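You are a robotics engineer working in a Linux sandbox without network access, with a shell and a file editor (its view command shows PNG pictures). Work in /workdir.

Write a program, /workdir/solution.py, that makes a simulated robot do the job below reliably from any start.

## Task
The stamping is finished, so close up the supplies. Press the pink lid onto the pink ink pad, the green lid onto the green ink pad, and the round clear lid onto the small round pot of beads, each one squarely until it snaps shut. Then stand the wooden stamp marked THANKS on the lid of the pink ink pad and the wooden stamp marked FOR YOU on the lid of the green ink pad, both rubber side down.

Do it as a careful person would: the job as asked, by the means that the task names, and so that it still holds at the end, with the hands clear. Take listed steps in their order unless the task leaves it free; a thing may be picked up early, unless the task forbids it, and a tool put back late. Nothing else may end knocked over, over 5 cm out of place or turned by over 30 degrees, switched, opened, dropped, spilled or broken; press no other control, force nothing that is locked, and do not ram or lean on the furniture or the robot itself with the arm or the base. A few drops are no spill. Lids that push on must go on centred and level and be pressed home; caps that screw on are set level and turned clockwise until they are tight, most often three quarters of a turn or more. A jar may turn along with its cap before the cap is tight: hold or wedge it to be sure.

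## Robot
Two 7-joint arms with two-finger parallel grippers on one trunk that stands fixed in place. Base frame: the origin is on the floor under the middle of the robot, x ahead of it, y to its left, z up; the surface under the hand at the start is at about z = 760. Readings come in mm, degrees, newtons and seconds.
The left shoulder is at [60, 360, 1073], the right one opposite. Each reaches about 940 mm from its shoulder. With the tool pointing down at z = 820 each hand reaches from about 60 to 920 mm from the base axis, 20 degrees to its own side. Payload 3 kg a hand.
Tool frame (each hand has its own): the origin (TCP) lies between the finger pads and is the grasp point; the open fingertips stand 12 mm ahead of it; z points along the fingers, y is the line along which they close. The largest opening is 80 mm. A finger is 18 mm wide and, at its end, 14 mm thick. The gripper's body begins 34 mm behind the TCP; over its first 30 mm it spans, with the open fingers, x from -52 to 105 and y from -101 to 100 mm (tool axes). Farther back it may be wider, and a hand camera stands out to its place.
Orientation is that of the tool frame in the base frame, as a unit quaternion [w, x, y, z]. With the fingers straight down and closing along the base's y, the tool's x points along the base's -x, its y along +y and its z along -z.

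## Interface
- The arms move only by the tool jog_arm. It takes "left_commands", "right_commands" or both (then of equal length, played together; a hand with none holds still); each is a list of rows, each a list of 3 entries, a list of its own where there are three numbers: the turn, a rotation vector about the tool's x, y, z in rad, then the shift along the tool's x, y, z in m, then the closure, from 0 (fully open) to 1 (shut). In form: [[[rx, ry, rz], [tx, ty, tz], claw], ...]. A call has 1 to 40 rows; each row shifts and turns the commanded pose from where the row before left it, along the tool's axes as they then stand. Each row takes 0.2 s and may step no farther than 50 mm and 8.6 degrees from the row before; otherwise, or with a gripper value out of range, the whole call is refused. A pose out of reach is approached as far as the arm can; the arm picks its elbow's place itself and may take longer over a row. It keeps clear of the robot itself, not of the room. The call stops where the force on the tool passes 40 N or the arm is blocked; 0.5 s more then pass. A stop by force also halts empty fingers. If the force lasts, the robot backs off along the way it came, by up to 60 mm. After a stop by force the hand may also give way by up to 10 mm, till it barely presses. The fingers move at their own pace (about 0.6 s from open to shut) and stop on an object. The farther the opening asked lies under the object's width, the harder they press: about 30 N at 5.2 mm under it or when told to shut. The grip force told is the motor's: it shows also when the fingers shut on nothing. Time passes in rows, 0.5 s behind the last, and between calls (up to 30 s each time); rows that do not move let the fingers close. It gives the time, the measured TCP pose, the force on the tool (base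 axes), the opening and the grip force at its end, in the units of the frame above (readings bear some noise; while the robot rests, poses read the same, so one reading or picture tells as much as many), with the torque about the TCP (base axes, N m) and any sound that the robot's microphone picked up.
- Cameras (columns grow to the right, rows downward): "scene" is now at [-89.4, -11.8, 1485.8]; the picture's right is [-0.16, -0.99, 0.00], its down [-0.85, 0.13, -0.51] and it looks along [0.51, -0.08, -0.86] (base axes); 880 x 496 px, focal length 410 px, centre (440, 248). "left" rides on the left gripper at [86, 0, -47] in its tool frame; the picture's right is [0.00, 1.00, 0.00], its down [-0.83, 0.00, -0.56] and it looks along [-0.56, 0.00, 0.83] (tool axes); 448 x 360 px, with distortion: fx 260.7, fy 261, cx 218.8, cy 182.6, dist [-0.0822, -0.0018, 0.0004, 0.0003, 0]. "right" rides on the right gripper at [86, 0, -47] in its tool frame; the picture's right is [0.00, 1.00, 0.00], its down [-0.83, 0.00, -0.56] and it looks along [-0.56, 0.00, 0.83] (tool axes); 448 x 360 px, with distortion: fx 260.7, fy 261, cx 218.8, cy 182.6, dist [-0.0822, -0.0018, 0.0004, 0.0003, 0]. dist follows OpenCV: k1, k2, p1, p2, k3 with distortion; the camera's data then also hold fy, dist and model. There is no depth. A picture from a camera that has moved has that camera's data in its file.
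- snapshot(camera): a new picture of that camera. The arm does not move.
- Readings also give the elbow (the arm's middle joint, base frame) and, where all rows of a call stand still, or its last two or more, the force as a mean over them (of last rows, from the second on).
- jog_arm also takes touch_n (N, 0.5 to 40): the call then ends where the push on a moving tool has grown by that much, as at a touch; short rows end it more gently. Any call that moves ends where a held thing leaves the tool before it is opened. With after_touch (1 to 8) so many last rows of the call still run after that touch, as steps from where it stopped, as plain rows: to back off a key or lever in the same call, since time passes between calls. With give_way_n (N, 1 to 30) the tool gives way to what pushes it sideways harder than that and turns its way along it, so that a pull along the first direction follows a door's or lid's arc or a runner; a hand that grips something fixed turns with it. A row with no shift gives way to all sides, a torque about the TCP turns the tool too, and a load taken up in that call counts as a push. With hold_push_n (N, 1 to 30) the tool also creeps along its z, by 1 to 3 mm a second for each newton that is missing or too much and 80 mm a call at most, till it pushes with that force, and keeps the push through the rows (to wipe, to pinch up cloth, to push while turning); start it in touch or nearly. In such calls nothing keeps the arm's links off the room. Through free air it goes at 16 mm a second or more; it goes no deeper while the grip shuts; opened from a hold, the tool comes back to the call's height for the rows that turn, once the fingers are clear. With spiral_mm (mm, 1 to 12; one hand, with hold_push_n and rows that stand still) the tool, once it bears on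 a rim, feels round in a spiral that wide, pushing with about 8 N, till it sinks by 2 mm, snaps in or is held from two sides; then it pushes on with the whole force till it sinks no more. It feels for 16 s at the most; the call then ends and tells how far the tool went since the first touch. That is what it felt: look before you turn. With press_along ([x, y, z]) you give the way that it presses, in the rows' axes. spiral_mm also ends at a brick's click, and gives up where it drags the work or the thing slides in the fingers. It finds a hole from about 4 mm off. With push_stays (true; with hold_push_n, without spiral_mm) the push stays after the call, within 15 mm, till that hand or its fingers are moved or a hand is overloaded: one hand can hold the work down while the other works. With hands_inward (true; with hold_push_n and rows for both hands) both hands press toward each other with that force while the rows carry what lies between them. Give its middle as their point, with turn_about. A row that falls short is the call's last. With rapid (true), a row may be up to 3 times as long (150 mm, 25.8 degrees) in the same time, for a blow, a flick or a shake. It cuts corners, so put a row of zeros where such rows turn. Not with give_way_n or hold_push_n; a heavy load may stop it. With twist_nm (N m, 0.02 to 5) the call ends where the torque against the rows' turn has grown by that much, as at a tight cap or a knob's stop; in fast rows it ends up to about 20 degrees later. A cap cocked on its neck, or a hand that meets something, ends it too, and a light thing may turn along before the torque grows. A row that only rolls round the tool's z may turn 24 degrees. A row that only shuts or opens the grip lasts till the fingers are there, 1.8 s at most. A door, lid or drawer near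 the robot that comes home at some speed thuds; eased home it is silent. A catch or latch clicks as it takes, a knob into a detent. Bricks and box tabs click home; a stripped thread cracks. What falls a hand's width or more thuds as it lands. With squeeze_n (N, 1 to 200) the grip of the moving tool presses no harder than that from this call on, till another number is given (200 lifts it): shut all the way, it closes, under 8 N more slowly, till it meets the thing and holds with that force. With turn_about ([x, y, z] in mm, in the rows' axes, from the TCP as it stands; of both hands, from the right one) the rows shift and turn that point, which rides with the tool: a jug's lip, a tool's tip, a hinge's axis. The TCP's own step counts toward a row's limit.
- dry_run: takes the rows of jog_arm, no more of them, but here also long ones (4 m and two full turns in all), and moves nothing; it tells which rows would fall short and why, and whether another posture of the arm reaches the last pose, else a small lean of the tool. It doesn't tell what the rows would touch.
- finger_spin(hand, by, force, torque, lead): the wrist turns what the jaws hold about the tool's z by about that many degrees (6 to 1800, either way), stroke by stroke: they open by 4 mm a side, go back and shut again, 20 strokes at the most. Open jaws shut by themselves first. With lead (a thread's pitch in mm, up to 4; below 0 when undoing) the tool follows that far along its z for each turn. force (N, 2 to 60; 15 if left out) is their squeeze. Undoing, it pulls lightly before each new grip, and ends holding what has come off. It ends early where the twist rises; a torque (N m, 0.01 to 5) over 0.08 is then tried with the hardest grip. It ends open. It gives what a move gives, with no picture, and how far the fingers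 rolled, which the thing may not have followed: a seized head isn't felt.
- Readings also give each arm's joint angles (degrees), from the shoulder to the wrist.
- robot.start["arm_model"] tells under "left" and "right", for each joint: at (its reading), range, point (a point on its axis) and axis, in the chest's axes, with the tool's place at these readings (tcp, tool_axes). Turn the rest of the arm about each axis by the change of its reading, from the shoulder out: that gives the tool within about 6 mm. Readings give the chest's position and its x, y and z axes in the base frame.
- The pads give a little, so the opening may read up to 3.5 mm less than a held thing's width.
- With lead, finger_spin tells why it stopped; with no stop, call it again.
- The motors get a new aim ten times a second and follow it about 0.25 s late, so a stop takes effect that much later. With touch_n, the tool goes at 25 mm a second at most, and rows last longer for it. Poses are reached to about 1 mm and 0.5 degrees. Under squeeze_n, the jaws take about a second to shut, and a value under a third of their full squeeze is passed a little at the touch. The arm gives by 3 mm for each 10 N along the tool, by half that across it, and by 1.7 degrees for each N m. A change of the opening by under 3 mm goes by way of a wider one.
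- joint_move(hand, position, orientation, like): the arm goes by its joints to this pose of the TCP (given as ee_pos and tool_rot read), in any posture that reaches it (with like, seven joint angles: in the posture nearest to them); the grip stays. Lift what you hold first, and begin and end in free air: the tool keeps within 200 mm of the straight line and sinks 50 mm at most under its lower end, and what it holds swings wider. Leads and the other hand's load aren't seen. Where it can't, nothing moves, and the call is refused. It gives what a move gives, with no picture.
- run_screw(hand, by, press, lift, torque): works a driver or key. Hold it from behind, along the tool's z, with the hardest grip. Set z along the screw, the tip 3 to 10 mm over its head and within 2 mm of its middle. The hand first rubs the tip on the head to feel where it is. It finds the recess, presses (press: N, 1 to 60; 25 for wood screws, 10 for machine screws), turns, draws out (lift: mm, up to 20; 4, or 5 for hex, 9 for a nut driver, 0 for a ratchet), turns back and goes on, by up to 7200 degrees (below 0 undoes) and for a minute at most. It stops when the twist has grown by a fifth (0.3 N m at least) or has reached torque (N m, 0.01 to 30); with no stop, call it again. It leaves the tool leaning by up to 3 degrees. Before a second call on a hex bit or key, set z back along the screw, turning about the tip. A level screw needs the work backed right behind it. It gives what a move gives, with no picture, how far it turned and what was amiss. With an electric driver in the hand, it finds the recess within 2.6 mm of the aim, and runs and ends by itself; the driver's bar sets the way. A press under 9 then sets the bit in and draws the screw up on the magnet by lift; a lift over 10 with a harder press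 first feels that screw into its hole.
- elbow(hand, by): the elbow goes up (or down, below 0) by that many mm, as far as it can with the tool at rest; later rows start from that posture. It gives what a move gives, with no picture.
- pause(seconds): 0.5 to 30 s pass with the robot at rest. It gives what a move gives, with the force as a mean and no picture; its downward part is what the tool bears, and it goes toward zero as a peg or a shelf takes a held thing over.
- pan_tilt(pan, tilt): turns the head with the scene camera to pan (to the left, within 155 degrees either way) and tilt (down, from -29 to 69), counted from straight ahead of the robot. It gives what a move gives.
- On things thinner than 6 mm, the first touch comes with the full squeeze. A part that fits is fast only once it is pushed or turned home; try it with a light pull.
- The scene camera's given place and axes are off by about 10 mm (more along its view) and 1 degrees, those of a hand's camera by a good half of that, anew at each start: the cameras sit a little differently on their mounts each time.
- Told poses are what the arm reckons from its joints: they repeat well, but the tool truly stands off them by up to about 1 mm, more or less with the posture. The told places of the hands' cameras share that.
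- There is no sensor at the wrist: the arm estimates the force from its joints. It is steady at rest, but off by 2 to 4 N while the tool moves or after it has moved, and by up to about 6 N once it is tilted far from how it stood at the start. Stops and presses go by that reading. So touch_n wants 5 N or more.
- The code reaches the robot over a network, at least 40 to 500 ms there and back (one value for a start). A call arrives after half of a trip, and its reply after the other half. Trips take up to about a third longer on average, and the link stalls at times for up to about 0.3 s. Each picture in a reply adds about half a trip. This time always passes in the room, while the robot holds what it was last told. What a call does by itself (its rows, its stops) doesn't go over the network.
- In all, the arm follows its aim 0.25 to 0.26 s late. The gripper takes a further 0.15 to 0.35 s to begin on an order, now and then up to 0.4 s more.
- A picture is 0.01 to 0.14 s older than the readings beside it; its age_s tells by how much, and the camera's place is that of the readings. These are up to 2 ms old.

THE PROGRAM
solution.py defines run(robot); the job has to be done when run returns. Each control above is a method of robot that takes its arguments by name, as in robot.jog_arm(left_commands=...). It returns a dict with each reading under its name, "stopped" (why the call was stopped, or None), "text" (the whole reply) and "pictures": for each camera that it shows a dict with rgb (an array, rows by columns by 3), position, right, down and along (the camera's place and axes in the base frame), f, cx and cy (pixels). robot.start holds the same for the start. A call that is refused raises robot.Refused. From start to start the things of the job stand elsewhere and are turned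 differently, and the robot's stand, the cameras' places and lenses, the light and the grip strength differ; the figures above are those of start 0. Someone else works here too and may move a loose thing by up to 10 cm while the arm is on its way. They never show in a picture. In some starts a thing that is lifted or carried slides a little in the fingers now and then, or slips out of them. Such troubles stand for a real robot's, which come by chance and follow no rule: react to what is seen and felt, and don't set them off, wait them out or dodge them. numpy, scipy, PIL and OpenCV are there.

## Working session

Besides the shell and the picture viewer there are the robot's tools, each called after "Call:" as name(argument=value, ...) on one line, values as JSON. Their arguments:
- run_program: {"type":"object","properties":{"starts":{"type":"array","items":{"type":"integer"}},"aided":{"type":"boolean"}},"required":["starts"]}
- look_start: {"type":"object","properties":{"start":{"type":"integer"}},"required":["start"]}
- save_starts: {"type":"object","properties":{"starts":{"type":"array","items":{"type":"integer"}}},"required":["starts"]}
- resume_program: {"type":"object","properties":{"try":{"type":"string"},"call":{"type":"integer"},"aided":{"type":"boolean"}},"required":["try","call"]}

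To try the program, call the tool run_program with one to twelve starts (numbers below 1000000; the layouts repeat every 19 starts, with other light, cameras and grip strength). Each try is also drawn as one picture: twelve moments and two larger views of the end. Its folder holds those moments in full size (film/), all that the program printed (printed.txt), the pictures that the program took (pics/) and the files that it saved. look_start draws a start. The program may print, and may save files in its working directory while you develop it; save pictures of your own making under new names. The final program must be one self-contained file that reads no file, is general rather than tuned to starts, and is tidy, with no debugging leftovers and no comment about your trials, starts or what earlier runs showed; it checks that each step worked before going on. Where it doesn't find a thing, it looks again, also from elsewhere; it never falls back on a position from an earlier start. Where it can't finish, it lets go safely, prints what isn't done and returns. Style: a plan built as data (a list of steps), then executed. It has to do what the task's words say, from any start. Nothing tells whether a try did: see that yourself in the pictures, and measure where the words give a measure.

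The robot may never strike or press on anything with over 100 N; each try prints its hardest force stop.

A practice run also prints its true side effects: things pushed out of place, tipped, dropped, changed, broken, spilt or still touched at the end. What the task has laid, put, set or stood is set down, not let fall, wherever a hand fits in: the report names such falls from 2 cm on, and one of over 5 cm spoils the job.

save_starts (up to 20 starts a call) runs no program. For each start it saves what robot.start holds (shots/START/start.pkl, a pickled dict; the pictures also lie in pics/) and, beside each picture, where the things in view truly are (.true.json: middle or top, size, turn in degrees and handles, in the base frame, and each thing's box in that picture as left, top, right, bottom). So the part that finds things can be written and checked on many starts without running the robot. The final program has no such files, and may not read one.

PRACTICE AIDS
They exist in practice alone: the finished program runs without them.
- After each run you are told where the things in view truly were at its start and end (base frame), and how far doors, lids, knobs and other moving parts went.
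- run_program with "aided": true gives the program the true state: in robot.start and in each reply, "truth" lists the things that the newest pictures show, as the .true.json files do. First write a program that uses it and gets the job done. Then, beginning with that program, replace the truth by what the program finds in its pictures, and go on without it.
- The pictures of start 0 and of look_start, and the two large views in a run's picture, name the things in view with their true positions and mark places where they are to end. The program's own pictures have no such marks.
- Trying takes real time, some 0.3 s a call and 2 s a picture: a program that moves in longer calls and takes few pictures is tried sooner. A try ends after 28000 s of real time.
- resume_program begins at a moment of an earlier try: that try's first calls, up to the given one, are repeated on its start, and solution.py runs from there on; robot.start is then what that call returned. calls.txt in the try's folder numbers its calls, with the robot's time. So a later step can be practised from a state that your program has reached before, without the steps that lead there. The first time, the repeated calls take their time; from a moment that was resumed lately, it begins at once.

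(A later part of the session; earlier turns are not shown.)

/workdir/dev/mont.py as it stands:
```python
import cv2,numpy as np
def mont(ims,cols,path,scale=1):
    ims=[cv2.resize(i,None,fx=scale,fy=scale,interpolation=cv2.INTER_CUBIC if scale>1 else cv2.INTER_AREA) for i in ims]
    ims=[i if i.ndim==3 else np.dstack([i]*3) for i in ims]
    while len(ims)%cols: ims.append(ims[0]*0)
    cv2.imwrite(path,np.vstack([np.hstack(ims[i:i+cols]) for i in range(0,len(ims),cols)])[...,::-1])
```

```bash
cd /workdir; cat > dev/data.py <<'EOF'
import pickle,glob,sys
from mont import *
def load(pat='runs/005_*'):
    out={}
    for d in sorted(glob.glob('/workdir/'+pat),key=lambda d:int(d.split('start')[-1])):
        out[int(d.split('start')[-1])]=[(t,c,r['pictures'][c],r.get('truth'),s) for t,c,r,s in pickle.load(open(d+'/log.pkl','rb'))]
    return out
EOF
cd dev; python3 -c "
from data import *
D=load()
mont([P['rgb'] for s,L in D.items() for t,c,P,T,S in L if t in('held',)],6,'../pics/a.png',.72)
mont([P['rgb'] for s in (2,3,12,13) for t,c,P,T,S in D[s] if t in('survey',)],4,'../pics/b.png',.9)
for s,L in D.items():
  print(s,[(S['left_ee_pos'][2],S['left_width'],S['left_finger_force'],[(o['tilt'],o['foot_top_z']) for o in T if o['name']=='bead pot lid']) for t,c,P,T,S in L if t in('grip','held')][::3])
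"
```

```text
1 [(772.4, 61.2, 33.0, [(0, [760.0, 767.0])]), (820.6, 61.2, 32.7, [(0, [808.0, 815.0])])]
2 [(772.0, 61.4, 26.0, [(0, [760.0, 767.0])]), (820.1, 61.4, 26.2, [(0, [808.0, 816.0])])]
3 [(773.4, 61.2, 30.8, [(0, [760.0, 767.0])]), (820.8, 61.2, 30.9, [(0, [807.0, 815.0])])]
5 [(773.4, 61.4, 41.9, [(0, [760.0, 767.0])]), (821.1, 61.4, 41.5, [(0, [807.0, 815.0])])]
9 [(772.5, 61.6, 24.9, [(0, [760.0, 767.0])]), (820.3, 61.6, 24.5, [(0, [808.0, 815.0])])]
10 [(772.8, 61.5, 27.4, [(0, [760.0, 767.0])]), (820.1, 61.2, 26.8, [(0, [805.0, 812.0])])]
12 [(773.2, 61.6, 29.9, [(0, [760.0, 767.0])]), (821.3, 61.6, 30.4, [(0, [808.0, 815.0])])]
13 [(772.4, 61.2, 29.8, [(0, [760.0, 767.0])]), (820.8, 61.2, 29.6, [(0, [808.0, 816.0])])]
```

View /workdir/pics/a.png

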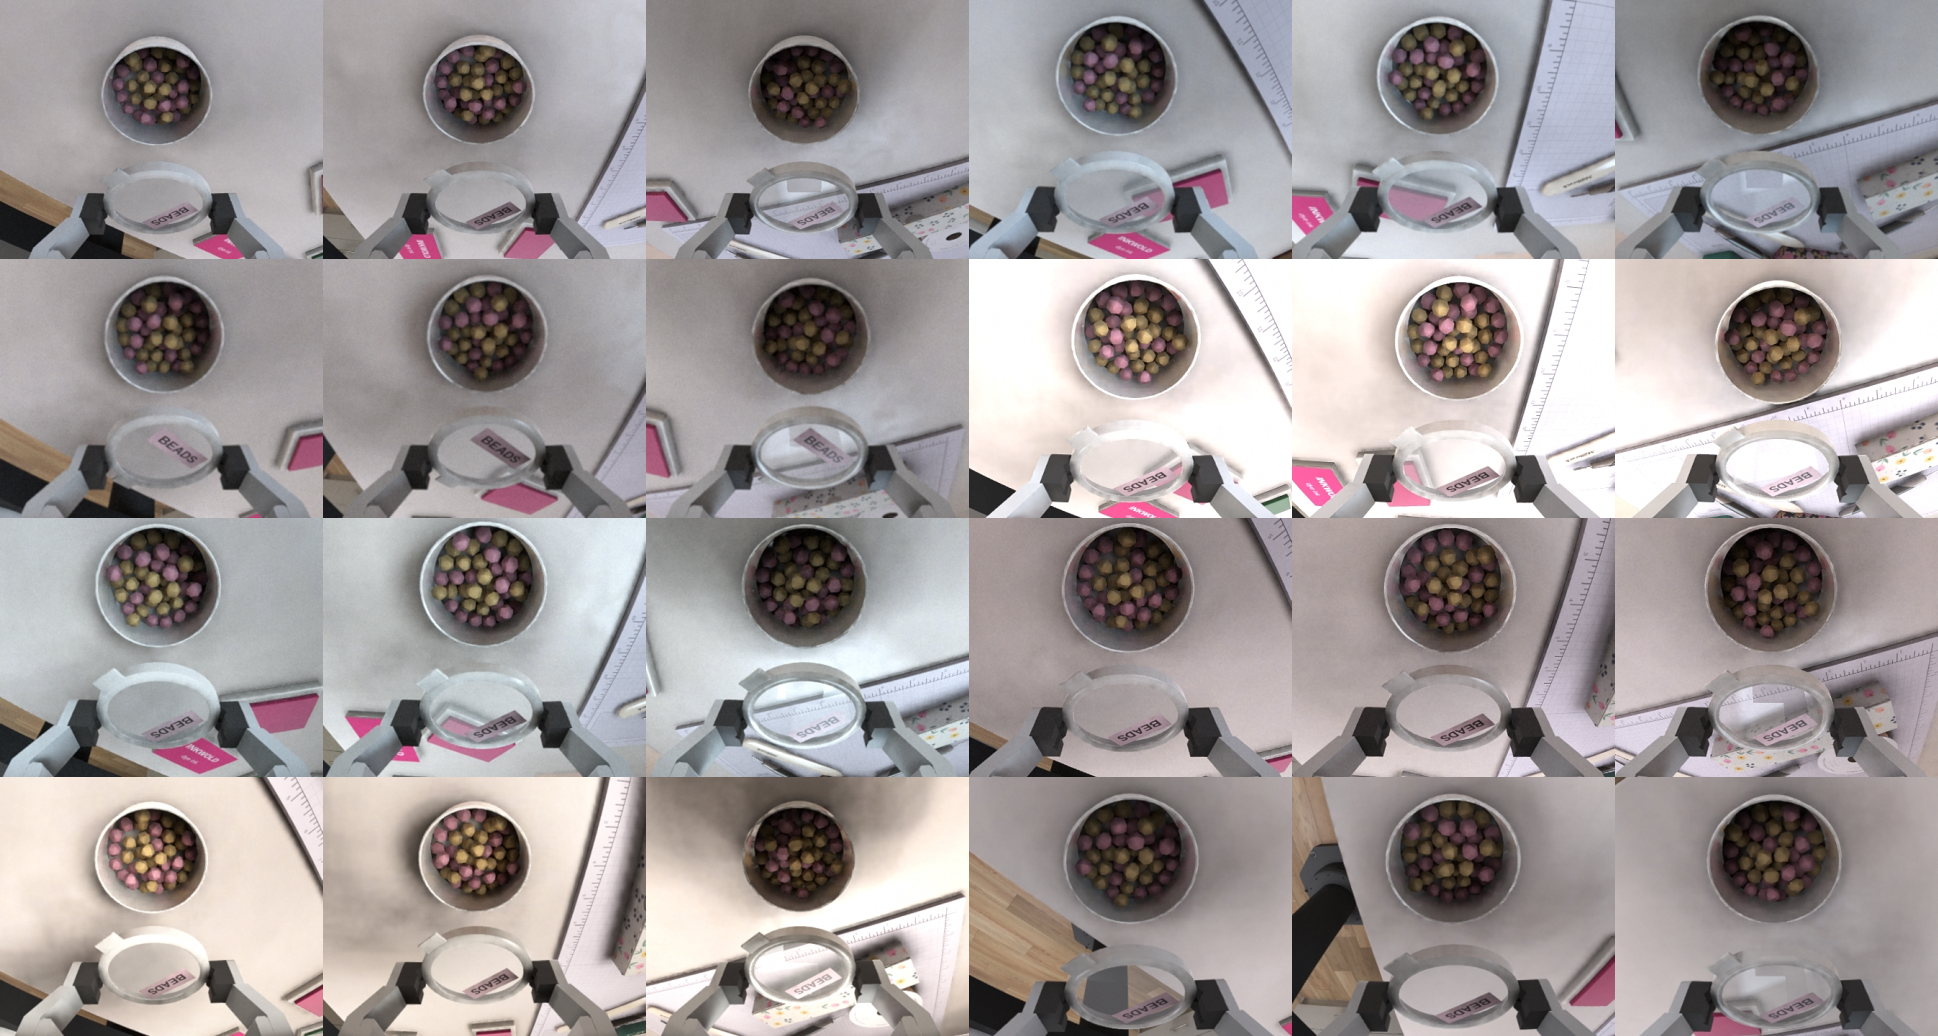

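View /workdir/pics/b.png

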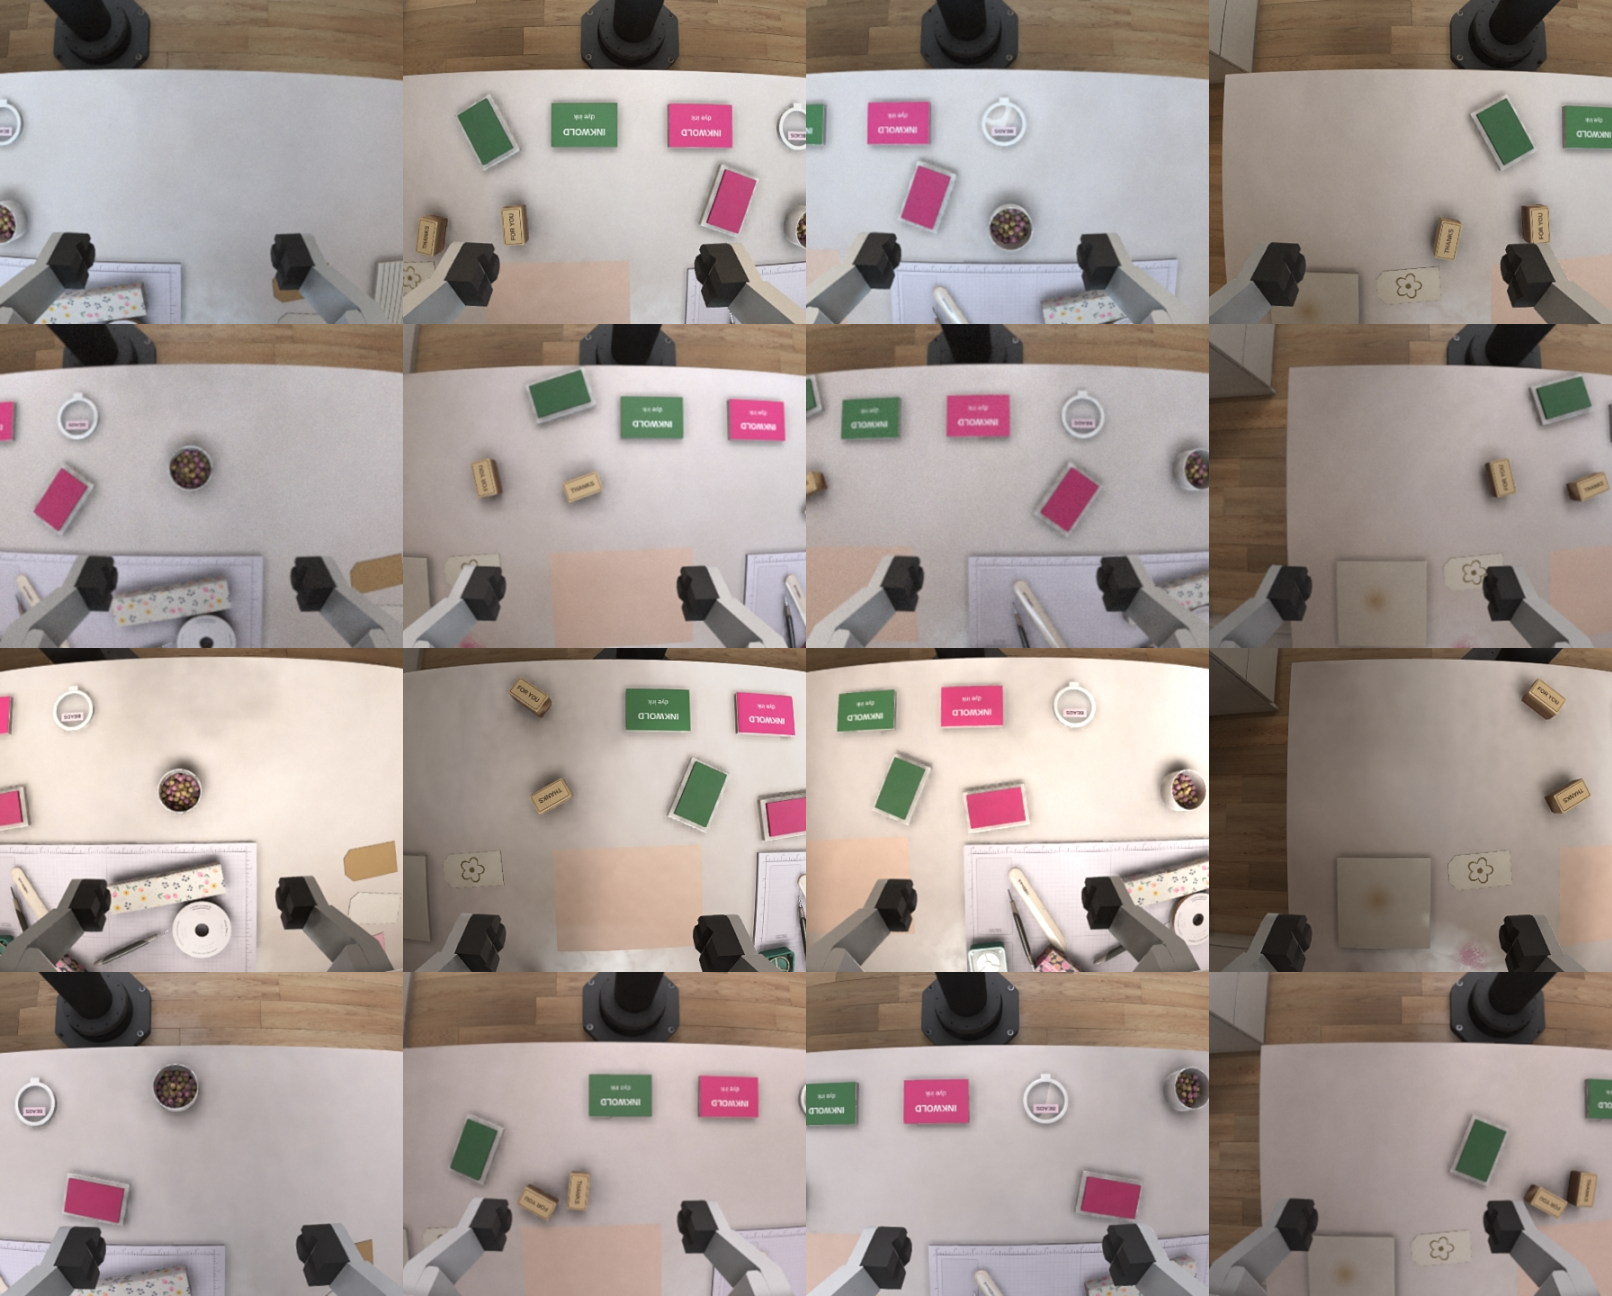

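```bash
cd /workdir/dev; cat > p0.py <<'EOF'
import cv2, numpy as np
from scipy.optimize import least_squares
from scipy.ndimage import map_coordinates, gaussian_filter1d
from scipy.spatial.transform import Rotation
def frame(p=(0,0,0),rv=(0,0,0)):
    T=np.eye(4); T[:3,:3]=Rotation.from_rotvec(rv,degrees=True).as_matrix(); T[:3,3]=p; return T
def apply(T,pts): return np.asarray(pts,float)@T[:3,:3].T+T[:3,3]
inv=np.linalg.inv
def toolpose(S,h):
    w,x,y,z=S[h+'_tool_rot']; return frame(S[h+'_ee_pos'],Rotation.from_quat([x,y,z,w]).as_rotvec(degrees=True))
def told(P):
    T=frame(P['position']); T[:3,:3]=Rotation.from_matrix(np.array([P['right'],P['down'],P['along']]).T).as_matrix(); return T
def vec(T): return np.r_[T[:3,3],Rotation.from_matrix(T[:3,:3]).as_rotvec(degrees=True)]
def proj(P,T,pts,fs=1):
    q=apply(inv(T),pts); x,y=q[...,0]/q[...,2],q[...,1]/q[...,2]; k1,k2,p1,p2,k3=P.get('dist',np.zeros(5)); r=x*x+y*y
    k=1+r*(k1+r*(k2+r*k3))
    return np.stack([P['cx']+fs*P['f']*(x*k+2*p1*x*y+p2*(r+2*x*x)),P['cy']+fs*P.get('fy',P['f'])*(y*k+p1*(r+2*y*y)+2*p2*x*y)],-1)
def back(P,T,uv,z,fs=1):
    K=np.array([[P['f']*fs,0,P['cx']],[0,P['fy']*fs,P['cy']],[0,0,1]])
    n=cv2.undistortPoints(np.asarray(uv,float).reshape(-1,1,2),K,np.array(P['dist'],float)).reshape(-1,2)
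    d=np.c_[n,np.ones(len(n))]@T[:3,:3].T
    return T[:3,3]+d*((z-T[2,3])/d[:,2])[:,None]
def ortho(P,T,F,half,res,img=None):
    hx,hy=np.broadcast_to(half,2)
    x,y=np.meshgrid(np.arange(-hx,hx+1e-6,res),np.arange(hy,-hy-1e-6,-res))
    uv=proj(P,T,apply(F,np.dstack([x,y,0*x]))).astype(np.float32)
    return cv2.remap(P['rgb'] if img is None else img,uv[...,0],uv[...,1],cv2.INTER_CUBIC)
def quad_edges(P,col,uv0):
    rgb=P['rgb'].astype(np.float32); w=np.median(rgb.reshape(-1,3),0); rgb=rgb/w
    s=rgb[...,0]-rgb[...,1] if col=='pink' else rgb[...,1]-(rgb[...,0]+rgb[...,2])/2
    m=(cv2.GaussianBlur(s/(rgb.mean(2)+.05),(0,0),1)>(.4 if col=='pink' else .15)).astype(np.uint8)
    cs=[c for c in cv2.findContours(m,cv2.RETR_EXTERNAL,cv2.CHAIN_APPROX_NONE)[0] if cv2.pointPolygonTest(c,tuple(map(float,uv0)),False)>0]
    c=cv2.convexHull(cs[0]); q=cv2.approxPolyN(c,4).reshape(4,2).astype(float); out=[]
    for i in range(4):
        a,b=q[i],q[(i+1)%4]; n=np.array([b[1]-a[1],a[0]-b[0]]); n/=np.linalg.norm(n); n*=np.sign(n@(a-q.mean(0)))
        pts=a+(b-a)*np.linspace(.12,.88,15)[:,None]; t=np.arange(-6,6.01,.1)
        g=pts[:,None]+t[:,None]*n; v=map_coordinates(s,[g[...,1],g[...,0]],order=1)
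        d=-gaussian_filter1d(v,8,axis=1,order=1); out.append(pts+t[d.argmax(1)][:,None]*n)
    return out
EOF
cat > t1.py <<'EOF'
from p0 import *
from data import *
np.set_printoptions(precision=2,suppress=True,linewidth=170)
D=load(); CAL={}
for s,L in D.items():
  for h,col in (('left','pink'),('right','green')):
    M=np.array([vec(inv(toolpose(S,h))@told(P)) for t,c,P,T,S in L if c==h])
    V=[(P,T) for t,c,P,T,S in L if c==h and t=='cal']
    allT=[o for t,c,P,T,S in L for o in T]
    lid=(max if h=='left' else min)([o for o in allT if o['name']=='ink pad lid'],key=lambda o:o['centre'][1])
    c0=np.array(lid['centre'])
    E=[quad_edges(P,col,proj(P,told(P),c0)) for P,T in V]
    def res(x,free):
        r=[];F=frame(x[6:9],(0,0,x[9]))
        for (P,T),e in zip(V,E):
            C=told(P)@frame(x[:3],x[3:6])
            for pts in e:
                q=apply(inv(F),back(P,C,pts,x[8],1+x[12]/100)); k=int(np.ptp(q[:,0])>np.ptp(q[:,1]))
                r.append(np.abs(q[:,k])-(45,30)[k]-x[10+k])
        return np.r_[np.concatenate(r),x[10:]*np.array(free)]
    for free in ((100,100,100),(0,0,0)):
        o=least_squares(res,np.r_[np.zeros(6),c0[:2],768,90,0,0,0],args=(free,),loss='soft_l1',f_scale=.3)
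        if free[0]: CAL[s,h]=o.x[:6]; print(s,h[0],M.mean(0)[:3],M.std(0).max().round(2),'corr',o.x[:6],'lid',o.x[6:10]-np.r_[c0[:2],768,90],'rms %.2f'%o.fun.std(),end=' ')
        else: print('|',o.x[8].round(1),o.x[10:])
pickle.dump(CAL,open('cal.pkl','wb'))
EOF
python3 t1.py
```

```text
1 l [ 84.56   0.45 -46.6 ] 0.49 corr [  0.59  -5.16 -15.68  -0.78  -0.21   0.02] lid [ 0.61  0.53 -0.35  0.12] rms 0.10 | 767.7 [-0.05 -0.09 -0.49]
1 r [ 85.6   -0.1  -47.54] 0.29 corr [ 1.46  2.19 -1.57  0.09  0.07  0.07] lid [0.37 0.5  0.32 0.04] rms 0.19 | 768.5 [-0.35 -0.31  0.16]
2 l [ 85.92  -0.63 -47.74] 0.71 corr [ 4.    3.05 -5.1  -0.31  1.19 -0.75] lid [-1.73 -0.99  0.05  0.54] rms 0.12 | 768.1 [-0.19 -0.18 -0.77]
2 r [ 85.97  -0.17 -47.51] 0.36 corr [ 0.94  2.71  6.19  0.03  0.18 -0.17] lid [-0.75 -0.25 -0.31  0.11] rms 0.16 | 767.9 [-0.36 -0.32 -0.98]
3 l [ 85.26  -0.47 -47.99] 0.83 corr [-2.83  3.48 -6.93  0.11 -0.18 -0.1 ] lid [ 0.11 -1.34  0.08  0.13] rms 0.13 | 768.0 [-0.29 -0.23 -0.24]
3 r [ 85.84  -0.31 -47.67] 0.24 corr [ 2.28 -1.54 -8.16 -0.25  0.92 -0.23] lid [ 0.06 -0.42  0.02  0.36] rms 0.20 | 768.3 [-0.34 -0.3  -1.68]
5 l [ 85.78   0.61 -47.87] 0.66 corr [-3.08 -0.09 -0.22  0.07  0.32 -0.4 ] lid [ 1.62  0.02  0.42 -0.04] rms 0.11 | 768.3 [-0.1  -0.1   0.52]
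5 r [ 85.6   -0.04 -47.68] 0.29 corr [-0.86  2.66 -0.   -0.18 -0.   -0.02] lid [ 0.91  0.42  0.27 -0.41] rms 0.19 | 768.5 [-0.32 -0.27  0.3 ]
9 l [ 86.2    0.73 -47.97] 0.69 corr [-0.3   5.44 -2.23 -0.56 -0.13 -0.49] lid [0.37 0.92 0.44 0.03] rms 0.12 | 768.3 [-0.25 -0.24  0.45]
9 r [ 85.56   0.23 -47.64] 0.35 corr [-4.24  0.18 -2.52  0.44 -0.03 -0.3 ] lid [-0.26  0.45 -0.71  0.28] rms 0.18 | 767.5 [-0.39 -0.36 -1.32]
10 l [ 85.43   0.48 -47.88] 0.5 corr [ 0.18  3.64  2.36 -0.32  0.25 -0.15] lid [ 0.54 -0.68  0.43 -0.06] rms 0.09 | 768.4 [-0.19 -0.16  0.49]
10 r [ 85.62  -0.09 -47.63] 0.24 corr [-2.79  4.27 -0.01 -0.6   0.35 -0.1 ] lid [-0.46  0.64 -0.82  0.4 ] rms 0.21 | 767.4 [-0.29 -0.3  -1.38]
12 l [ 86.19   0.58 -47.85] 0.57 corr [  2.38   1.59 -12.15  -0.35   0.16   1.01] lid [ 0.28  1.85  0.38 -0.28] rms 0.18 | 768.2 [-0.59 -0.45  0.9 ]
12 r [ 85.73   0.13 -47.61] 0.23 corr [ 0.44 -7.76  3.08  0.09 -0.01 -0.26] lid [ 0.07  0.51 -0.01  0.07] rms 0.14 | 768.1 [-0.15 -0.22 -0.2 ]
13 l [ 86.04  -0.75 -47.92] 0.82 corr [-2.41 -1.99  4.07  0.11  0.69  0.37] lid [-1.15 -0.94  0.58  0.01] rms 0.11 | 768.6 [-0.09 -0.13 -0.59]
13 r [ 86.09  -0.1  -47.58] 0.3 corr [  2.49   2.64 -11.05  -0.56   0.09  -0.49] lid [-0.69  0.44 -0.94  0.18] rms 0.19 | 767.3 [-0.47 -0.41  0.21]
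```

```bash
cd /workdir/dev; cat > t1.py <<'EOF'
from p0 import *
from data import *
np.set_printoptions(precision=2,suppress=True,linewidth=170)
D=load(); CAL={}
for s,L in D.items():
  st=pickle.load(open(f'../shots/{s}/start.pkl','rb'))
  for h,col in (('left','pink'),('right','green')):
    M=inv(toolpose(st,h))@told(st['pictures'][h])
    if s==13 and h=='left':
        print(vec(M))
        for t,c,P,T,S in L:
            if c==h: print(t,vec(inv(toolpose(S,h)@M)@told(P)),(told(P)-toolpose(S,h)@M)[:3,3],S[h+'_joint angles'])
    V=[(P,toolpose(S,h)) for t,c,P,T,S in L if c==h and t=='cal']
    allT=[o for t,c,P,T,S in L for o in T]
    lid=(max if h=='left' else min)([o for o in allT if o['name']=='ink pad lid'],key=lambda o:o['centre'][1])
    c0=np.array(lid['centre'])
    E=[quad_edges(P,col,proj(P,told(P),c0)) for P,T in V]
    def res(x,free):
        r=[];F=frame(x[6:9],(0,0,x[9]))
        for (P,T),e in zip(V,E):
            C=T@M@frame(x[:3],x[3:6])
            for pts in e:
                q=apply(inv(F),back(P,C,pts,x[8],1+x[12]/100)); k=int(np.ptp(q[:,0])>np.ptp(q[:,1]))
                r.append(np.abs(q[:,k])-(45,30)[k]-x[10+k])
        return np.r_[np.concatenate(r),x[10:]*np.array(free)]
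    for free in ((0,0,100),(0,0,0)):
        o=least_squares(res,np.r_[np.zeros(6),c0[:2],768,90,0,0,0],args=(free,),loss='soft_l1',f_scale=.3)
        if free[2]: CAL[s,h]=M@frame(o.x[:3],o.x[3:6]); print(s,h[0],'corr',o.x[:6],'lid',o.x[6:12]-np.r_[c0[:2],768,90,0,0],'rms %.2f'%o.fun.std(),end=' ')
        else: print('|',o.x[8].round(1),o.x[10:])
pickle.dump(CAL,open('cal.pkl','wb'))
EOF
python3 t1.py
```

```text
1 l corr [  0.21  -5.49 -15.42  -0.62  -0.15   0.01] lid [-0.18  0.42 -0.13  0.14 -0.22 -0.21] rms 0.10 | 767.9 [-0.21 -0.21 -0.2 ]
1 r corr [ 1.57  1.94  0.23  0.23 -0.03  0.06] lid [ 0.15  0.32 -0.63  0.02 -0.33 -0.29] rms 0.14 | 767.4 [-0.34 -0.29  0.12]
2 l corr [ 5.99  2.11 -2.81 -0.61  0.56  0.07] lid [-1.01 -0.35 -1.33 -0.51 -0.11 -0.12] rms 0.10 | 766.7 [-0.1  -0.12 -0.26]
2 r corr [ 2.32  1.95  7.53 -0.31 -0.29  0.23] lid [-0.41 -0.25 -0.46 -0.34 -0.3  -0.27] rms 0.10 | 767.5 [-0.29 -0.27 -0.2 ]
3 l corr [-1.67  3.17 -6.25  0.08 -0.04 -0.2 ] lid [-0.01  0.29  0.15  0.3  -0.28 -0.22] rms 0.12 | 768.2 [-0.2  -0.19 -1.01]
3 r corr [ 3.82 -1.99 -6.31 -0.17  0.45  0.18] lid [ 0.   -0.07 -0.1  -0.08 -0.49 -0.41] rms 0.16 | 767.9 [-0.46 -0.39 -0.77]
5 l corr [-4.07 -0.43  0.57  0.28  0.44 -0.57] lid [ 0.66 -0.46  0.39  0.15 -0.24 -0.2 ] rms 0.11 | 768.4 [-0.22 -0.19 -0.23]
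5 r corr [-0.67  2.56  1.49  0.11 -0.03 -0.3 ] lid [ 0.24  0.33 -0.93 -0.2  -0.14 -0.18] rms 0.17 | 767.0 [-0.1  -0.15 -0.87]
9 l corr [-1.37  5.02 -1.12 -0.49 -0.13 -0.29] lid [ 0.16  0.   -0.11 -0.18 -0.21 -0.22] rms 0.10 | 767.9 [-0.18 -0.21 -0.43]
9 r corr [-4.07  0.58 -1.43  0.38 -0.25 -0.22] lid [-0.16  0.11  0.22  0.2  -0.5  -0.44] rms 0.10 | 768.2 [-0.48 -0.43 -0.42]
10 l corr [ 0.27  2.98  2.82 -0.27  0.03 -0.  ] lid [-0.22 -0.69  0.23 -0.29 -0.21 -0.18] rms 0.06 | 768.2 [-0.2  -0.18 -0.21]
10 r corr [-2.    3.31  1.17 -0.86 -0.04  0.36] lid [-0.56  0.47 -0.27 -0.23 -0.57 -0.46] rms 0.15 | 767.7 [-0.59 -0.48  0.47]
12 l corr [  1.08   2.38 -10.83   0.11   0.28   0.94] lid [ 0.17  0.87 -0.21 -0.19 -0.31 -0.29] rms 0.10 | 767.8 [-0.3  -0.28 -0.15]
12 r corr [ 0.98 -8.43  3.99 -0.11 -0.37  0.07] lid [ 0.1   0.13 -0.11 -0.4  -0.2  -0.24] rms 0.10 | 767.9 [-0.19 -0.23 -0.21]
[ 86.9   -0.67 -47.8  -26.75 -26.79  87.05]
survey [ 0.29 -0.39  0.37 -0.01  0.04  0.06] [-0.39  0.29 -0.37] [-3.4, 29.5, -3.0, 85.1, -2.1, 99.2, -6.3]
survey [ 0.19 -0.19  0.17 -0.02  0.03  0.05] [-0.19  0.19 -0.17] [13.1, 36.1, 6.3, 74.9, 7.1, 101.3, 18.6]
cal [ 0.59  0.27 -0.33  0.01  0.03  0.09] [-0.26  0.53  0.42] [22.1, 23.6, 9.3, 122.5, -6.6, 34.2, 66.2]
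cal [-0.48  0.57 -0.07  0.05 -0.04 -0.03] [ 0.14 -0.63  0.38] [9.3, 14.6, 19.4, 122.6, -6.8, 43.7, 3.1]
cal [-0.55  0.14  0.41 -0.09 -0.02  0.07] [-0.1  -0.58 -0.38] [18.6, 42.9, 17.5, 89.6, -10.1, 74.4, 9.3]
cal [-0.36  1.38  0.82 -0.09 -0.02  0.05] [-0.36 -1.6   0.1 ] [4.4, 25.2, 28.7, 127.3, -22.2, 32.4, -40.2]
cal [ 0.43  1.89  1.19 -0.1   0.03  0.03] [-1.71 -1.49  0.07] [-5.7, 27.6, 40.3, 125.2, -30.3, 36.8, -93.7]
pad [-0.82  1.24  0.66 -0.02  0.03  0.03] [-0.57 -1.52  0.16] [-12.3, 31.3, 22.3, 112.1, -17.6, 39.9, -59.4]
pad [ 0.17  0.02 -0.02 -0.01 -0.04  0.01] [0.   0.17 0.03] [0.3, 32.0, 6.5, 107.6, -5.2, 40.8, 9.7]
pot [ 0.27  0.05 -0.24 -0.01 -0.05  0.02] [-0.1   0.27  0.23] [-10.0, 13.9, 4.8, 138.3, -2.4, 28.1, -3.3]
clear [ 0.37  0.49 -0.18 -0.03 -0.04  0.03] [0.3  0.37 0.43] [5.6, 19.8, 11.3, 131.2, -7.6, 29.7, 22.8]
pot [-0.65  1.35  0.67 -0.05  0.01 -0.05] [-0.38 -1.58  0.21] [-22.4, 10.2, 20.7, 145.0, -8.1, 25.7, -74.7]
clear [-0.22  1.4   0.7  -0.06 -0.04  0.01] [ 0.05 -1.56  0.21] [-2.7, 19.1, 23.8, 134.4, -15.5, 29.0, -46.5]
grip [-0.64  1.01 -0.11 -0.01 -0.06  0.09] [ 0.19 -0.99  0.66] [5.1, 26.8, 11.2, 135.9, -15.6, 18.5, -9.9]
held [ 0.79  2.11  1.11 -0.03 -0.05  0.07] [-1.12 -2.23  0.27] [-34.6, 11.9, 29.9, 152.2, -18.9, 18.3, -122.4]
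held [-0.41  1.21  1.13 -0.11  0.02  0.03] [-0.42 -1.64 -0.25] [-22.8, 15.1, 21.3, 145.6, -14.7, 20.9, -78.6]
held [-0.3   0.67  0.23  0.05 -0.03  0.11] [ 0.54 -0.51  0.19] [-10.8, 19.6, 7.1, 136.1, -5.4, 24.7, -19.2]
13 l corr [-1.04 -0.9   5.02  0.16  0.37  0.58] lid [-0.1  -0.39  0.17 -0.24 -0.06 -0.08] rms 0.08 | 768.2 [-0.01 -0.07 -0.67]
13 r corr [  2.6    3.32 -10.94  -0.55   0.04  -0.6 ] lid [-0.14  0.68 -0.64  0.28 -0.02 -0.11] rms 0.15 | 767.3 [ 0.07 -0.05 -2.09]
```

```bash
cd /workdir/dev; cat > t2.py <<'EOF'
from p0 import *
from data import *
np.set_printoptions(precision=2,suppress=True,linewidth=170)
D=load(); CAL=pickle.load(open('cal.pkl','rb'))
A=[];B=[]
for s,L in D.items():
    allT=[o for t,c,P,T,S in L if t!='held' for o in T]
    get=lambda n,p:min([o for o in allT if o['name']==n],key=lambda o:np.hypot(o['centre'][0]-p[0],o['centre'][1]-p[1]))
    for t,h,P,T,S in L:
        if h=='scene': continue
        C=toolpose(S,h)@CAL[s,h]
        if t=='clear': o=get('bead pot lid',C[:3,3]); A.append(ortho(P,C,frame([o['centre'][0]+3,o['centre'][1],767],(0,0,-90)),40,1/3))
        if t=='pot': o=get('bead pot',C[:3,3]); A.append(ortho(P,C,frame([*o['centre'][:2],786],(0,0,-90)),40,1/3))
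        if t=='stamp': o=get('rubber stamp',C[:3,3]+[50,0,0]); B.append(ortho(P,C,frame([*o['centre'][:2],786],(0,0,o['yaw'])),(40,20),1/3))
    for h,col in (('left','pink'),('right','green')):
        V=[(P,toolpose(S,h)@CAL[s,h]) for t,c,P,T,S in L if c==h and t=='pad']
        o=get('ink pad',V[1][1][:3,3]+[55,0,0]); c0=np.array(o['centre'])
        E=[quad_edges(P,col,proj(P,C,c0+[0,0,7])) for P,C in V]
        def res(x):
            r=[];F=frame(x[:3],(0,0,x[3]))
            for (P,C),e in zip(V,E):
                cam=apply(inv(F),C[:3,3])
                for pts in e:
                    q=apply(inv(F),back(P,C,pts,x[2])); k=int(np.ptp(q[:,0])>np.ptp(q[:,1]))
                    if cam[k]*np.sign(q[0,k])>x[4+k]: q=apply(inv(F),back(P,C,pts,x[2]-x[6]))
                    r.append(np.abs(q[:,k])-x[4+k])
            return np.r_[np.concatenate(r),(x[2]-774)*10]
        r=least_squares(res,[*c0[:2],774,o['yaw'],40,25,3]); print(s,col,r.x-[*c0[:2],774,o['yaw'],0,0,0],r.fun.std().round(2))
mont(A,8,'../pics/a.png');mont(B,8,'../pics/b.png')
cv2.imwrite('../pics/a.png',np.vstack([cv2.imread('../pics/a.png'),cv2.imread('../pics/b.png')]))
EOF
python3 t2.py
```

```text
1 pink [-0.33  0.21 -0.   -0.28 38.54 23.63  2.43] 0.1
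1 green [-0.06  0.22 -0.02 -0.08 38.32 23.38  1.64] 0.22
2 pink [-1.47 -0.46 -0.06 -0.85 38.08 23.12  7.63] 0.37
2 green [-0.8   0.14 -0.03 -0.07 38.38 23.31  8.07] 0.24
3 pink [-0.31  0.1   0.    0.25 38.58 23.58  3.36] 0.08
3 green [-0.21  0.05 -0.03  0.34 38.39 23.5   1.67] 0.2
5 pink [ 0.79 -0.57  0.01 -0.25 38.82 23.88  0.6 ] 0.12
5 green [-0.    0.2  -0.03  0.21 38.38 23.28  3.48] 0.26
9 pink [-0.06  0.03 -0.01 -0.35 38.57 23.48  7.51] 0.12
9 green [-0.01  0.29 -0.02  0.49 38.4  23.48  1.94] 0.12
10 pink [-0.29 -0.81  0.01 -0.5  38.76 23.82  0.13] 0.09
10 green [-0.54  0.6  -0.02 -0.63 38.03 23.21  3.54] 0.22
12 pink [ 0.11  1.01 -0.01 -0.56 38.48 23.53  2.37] 0.14
12 green [ 0.03  0.04 -0.04 -0.57 38.47 23.41  3.1 ] 0.21
13 pink [ 0.14 -0.32 -0.02  0.02 38.73 23.72  3.28] 0.1
13 green [ 0.07  0.39 -0.04  0.95 38.66 23.51  2.36] 0.32
```

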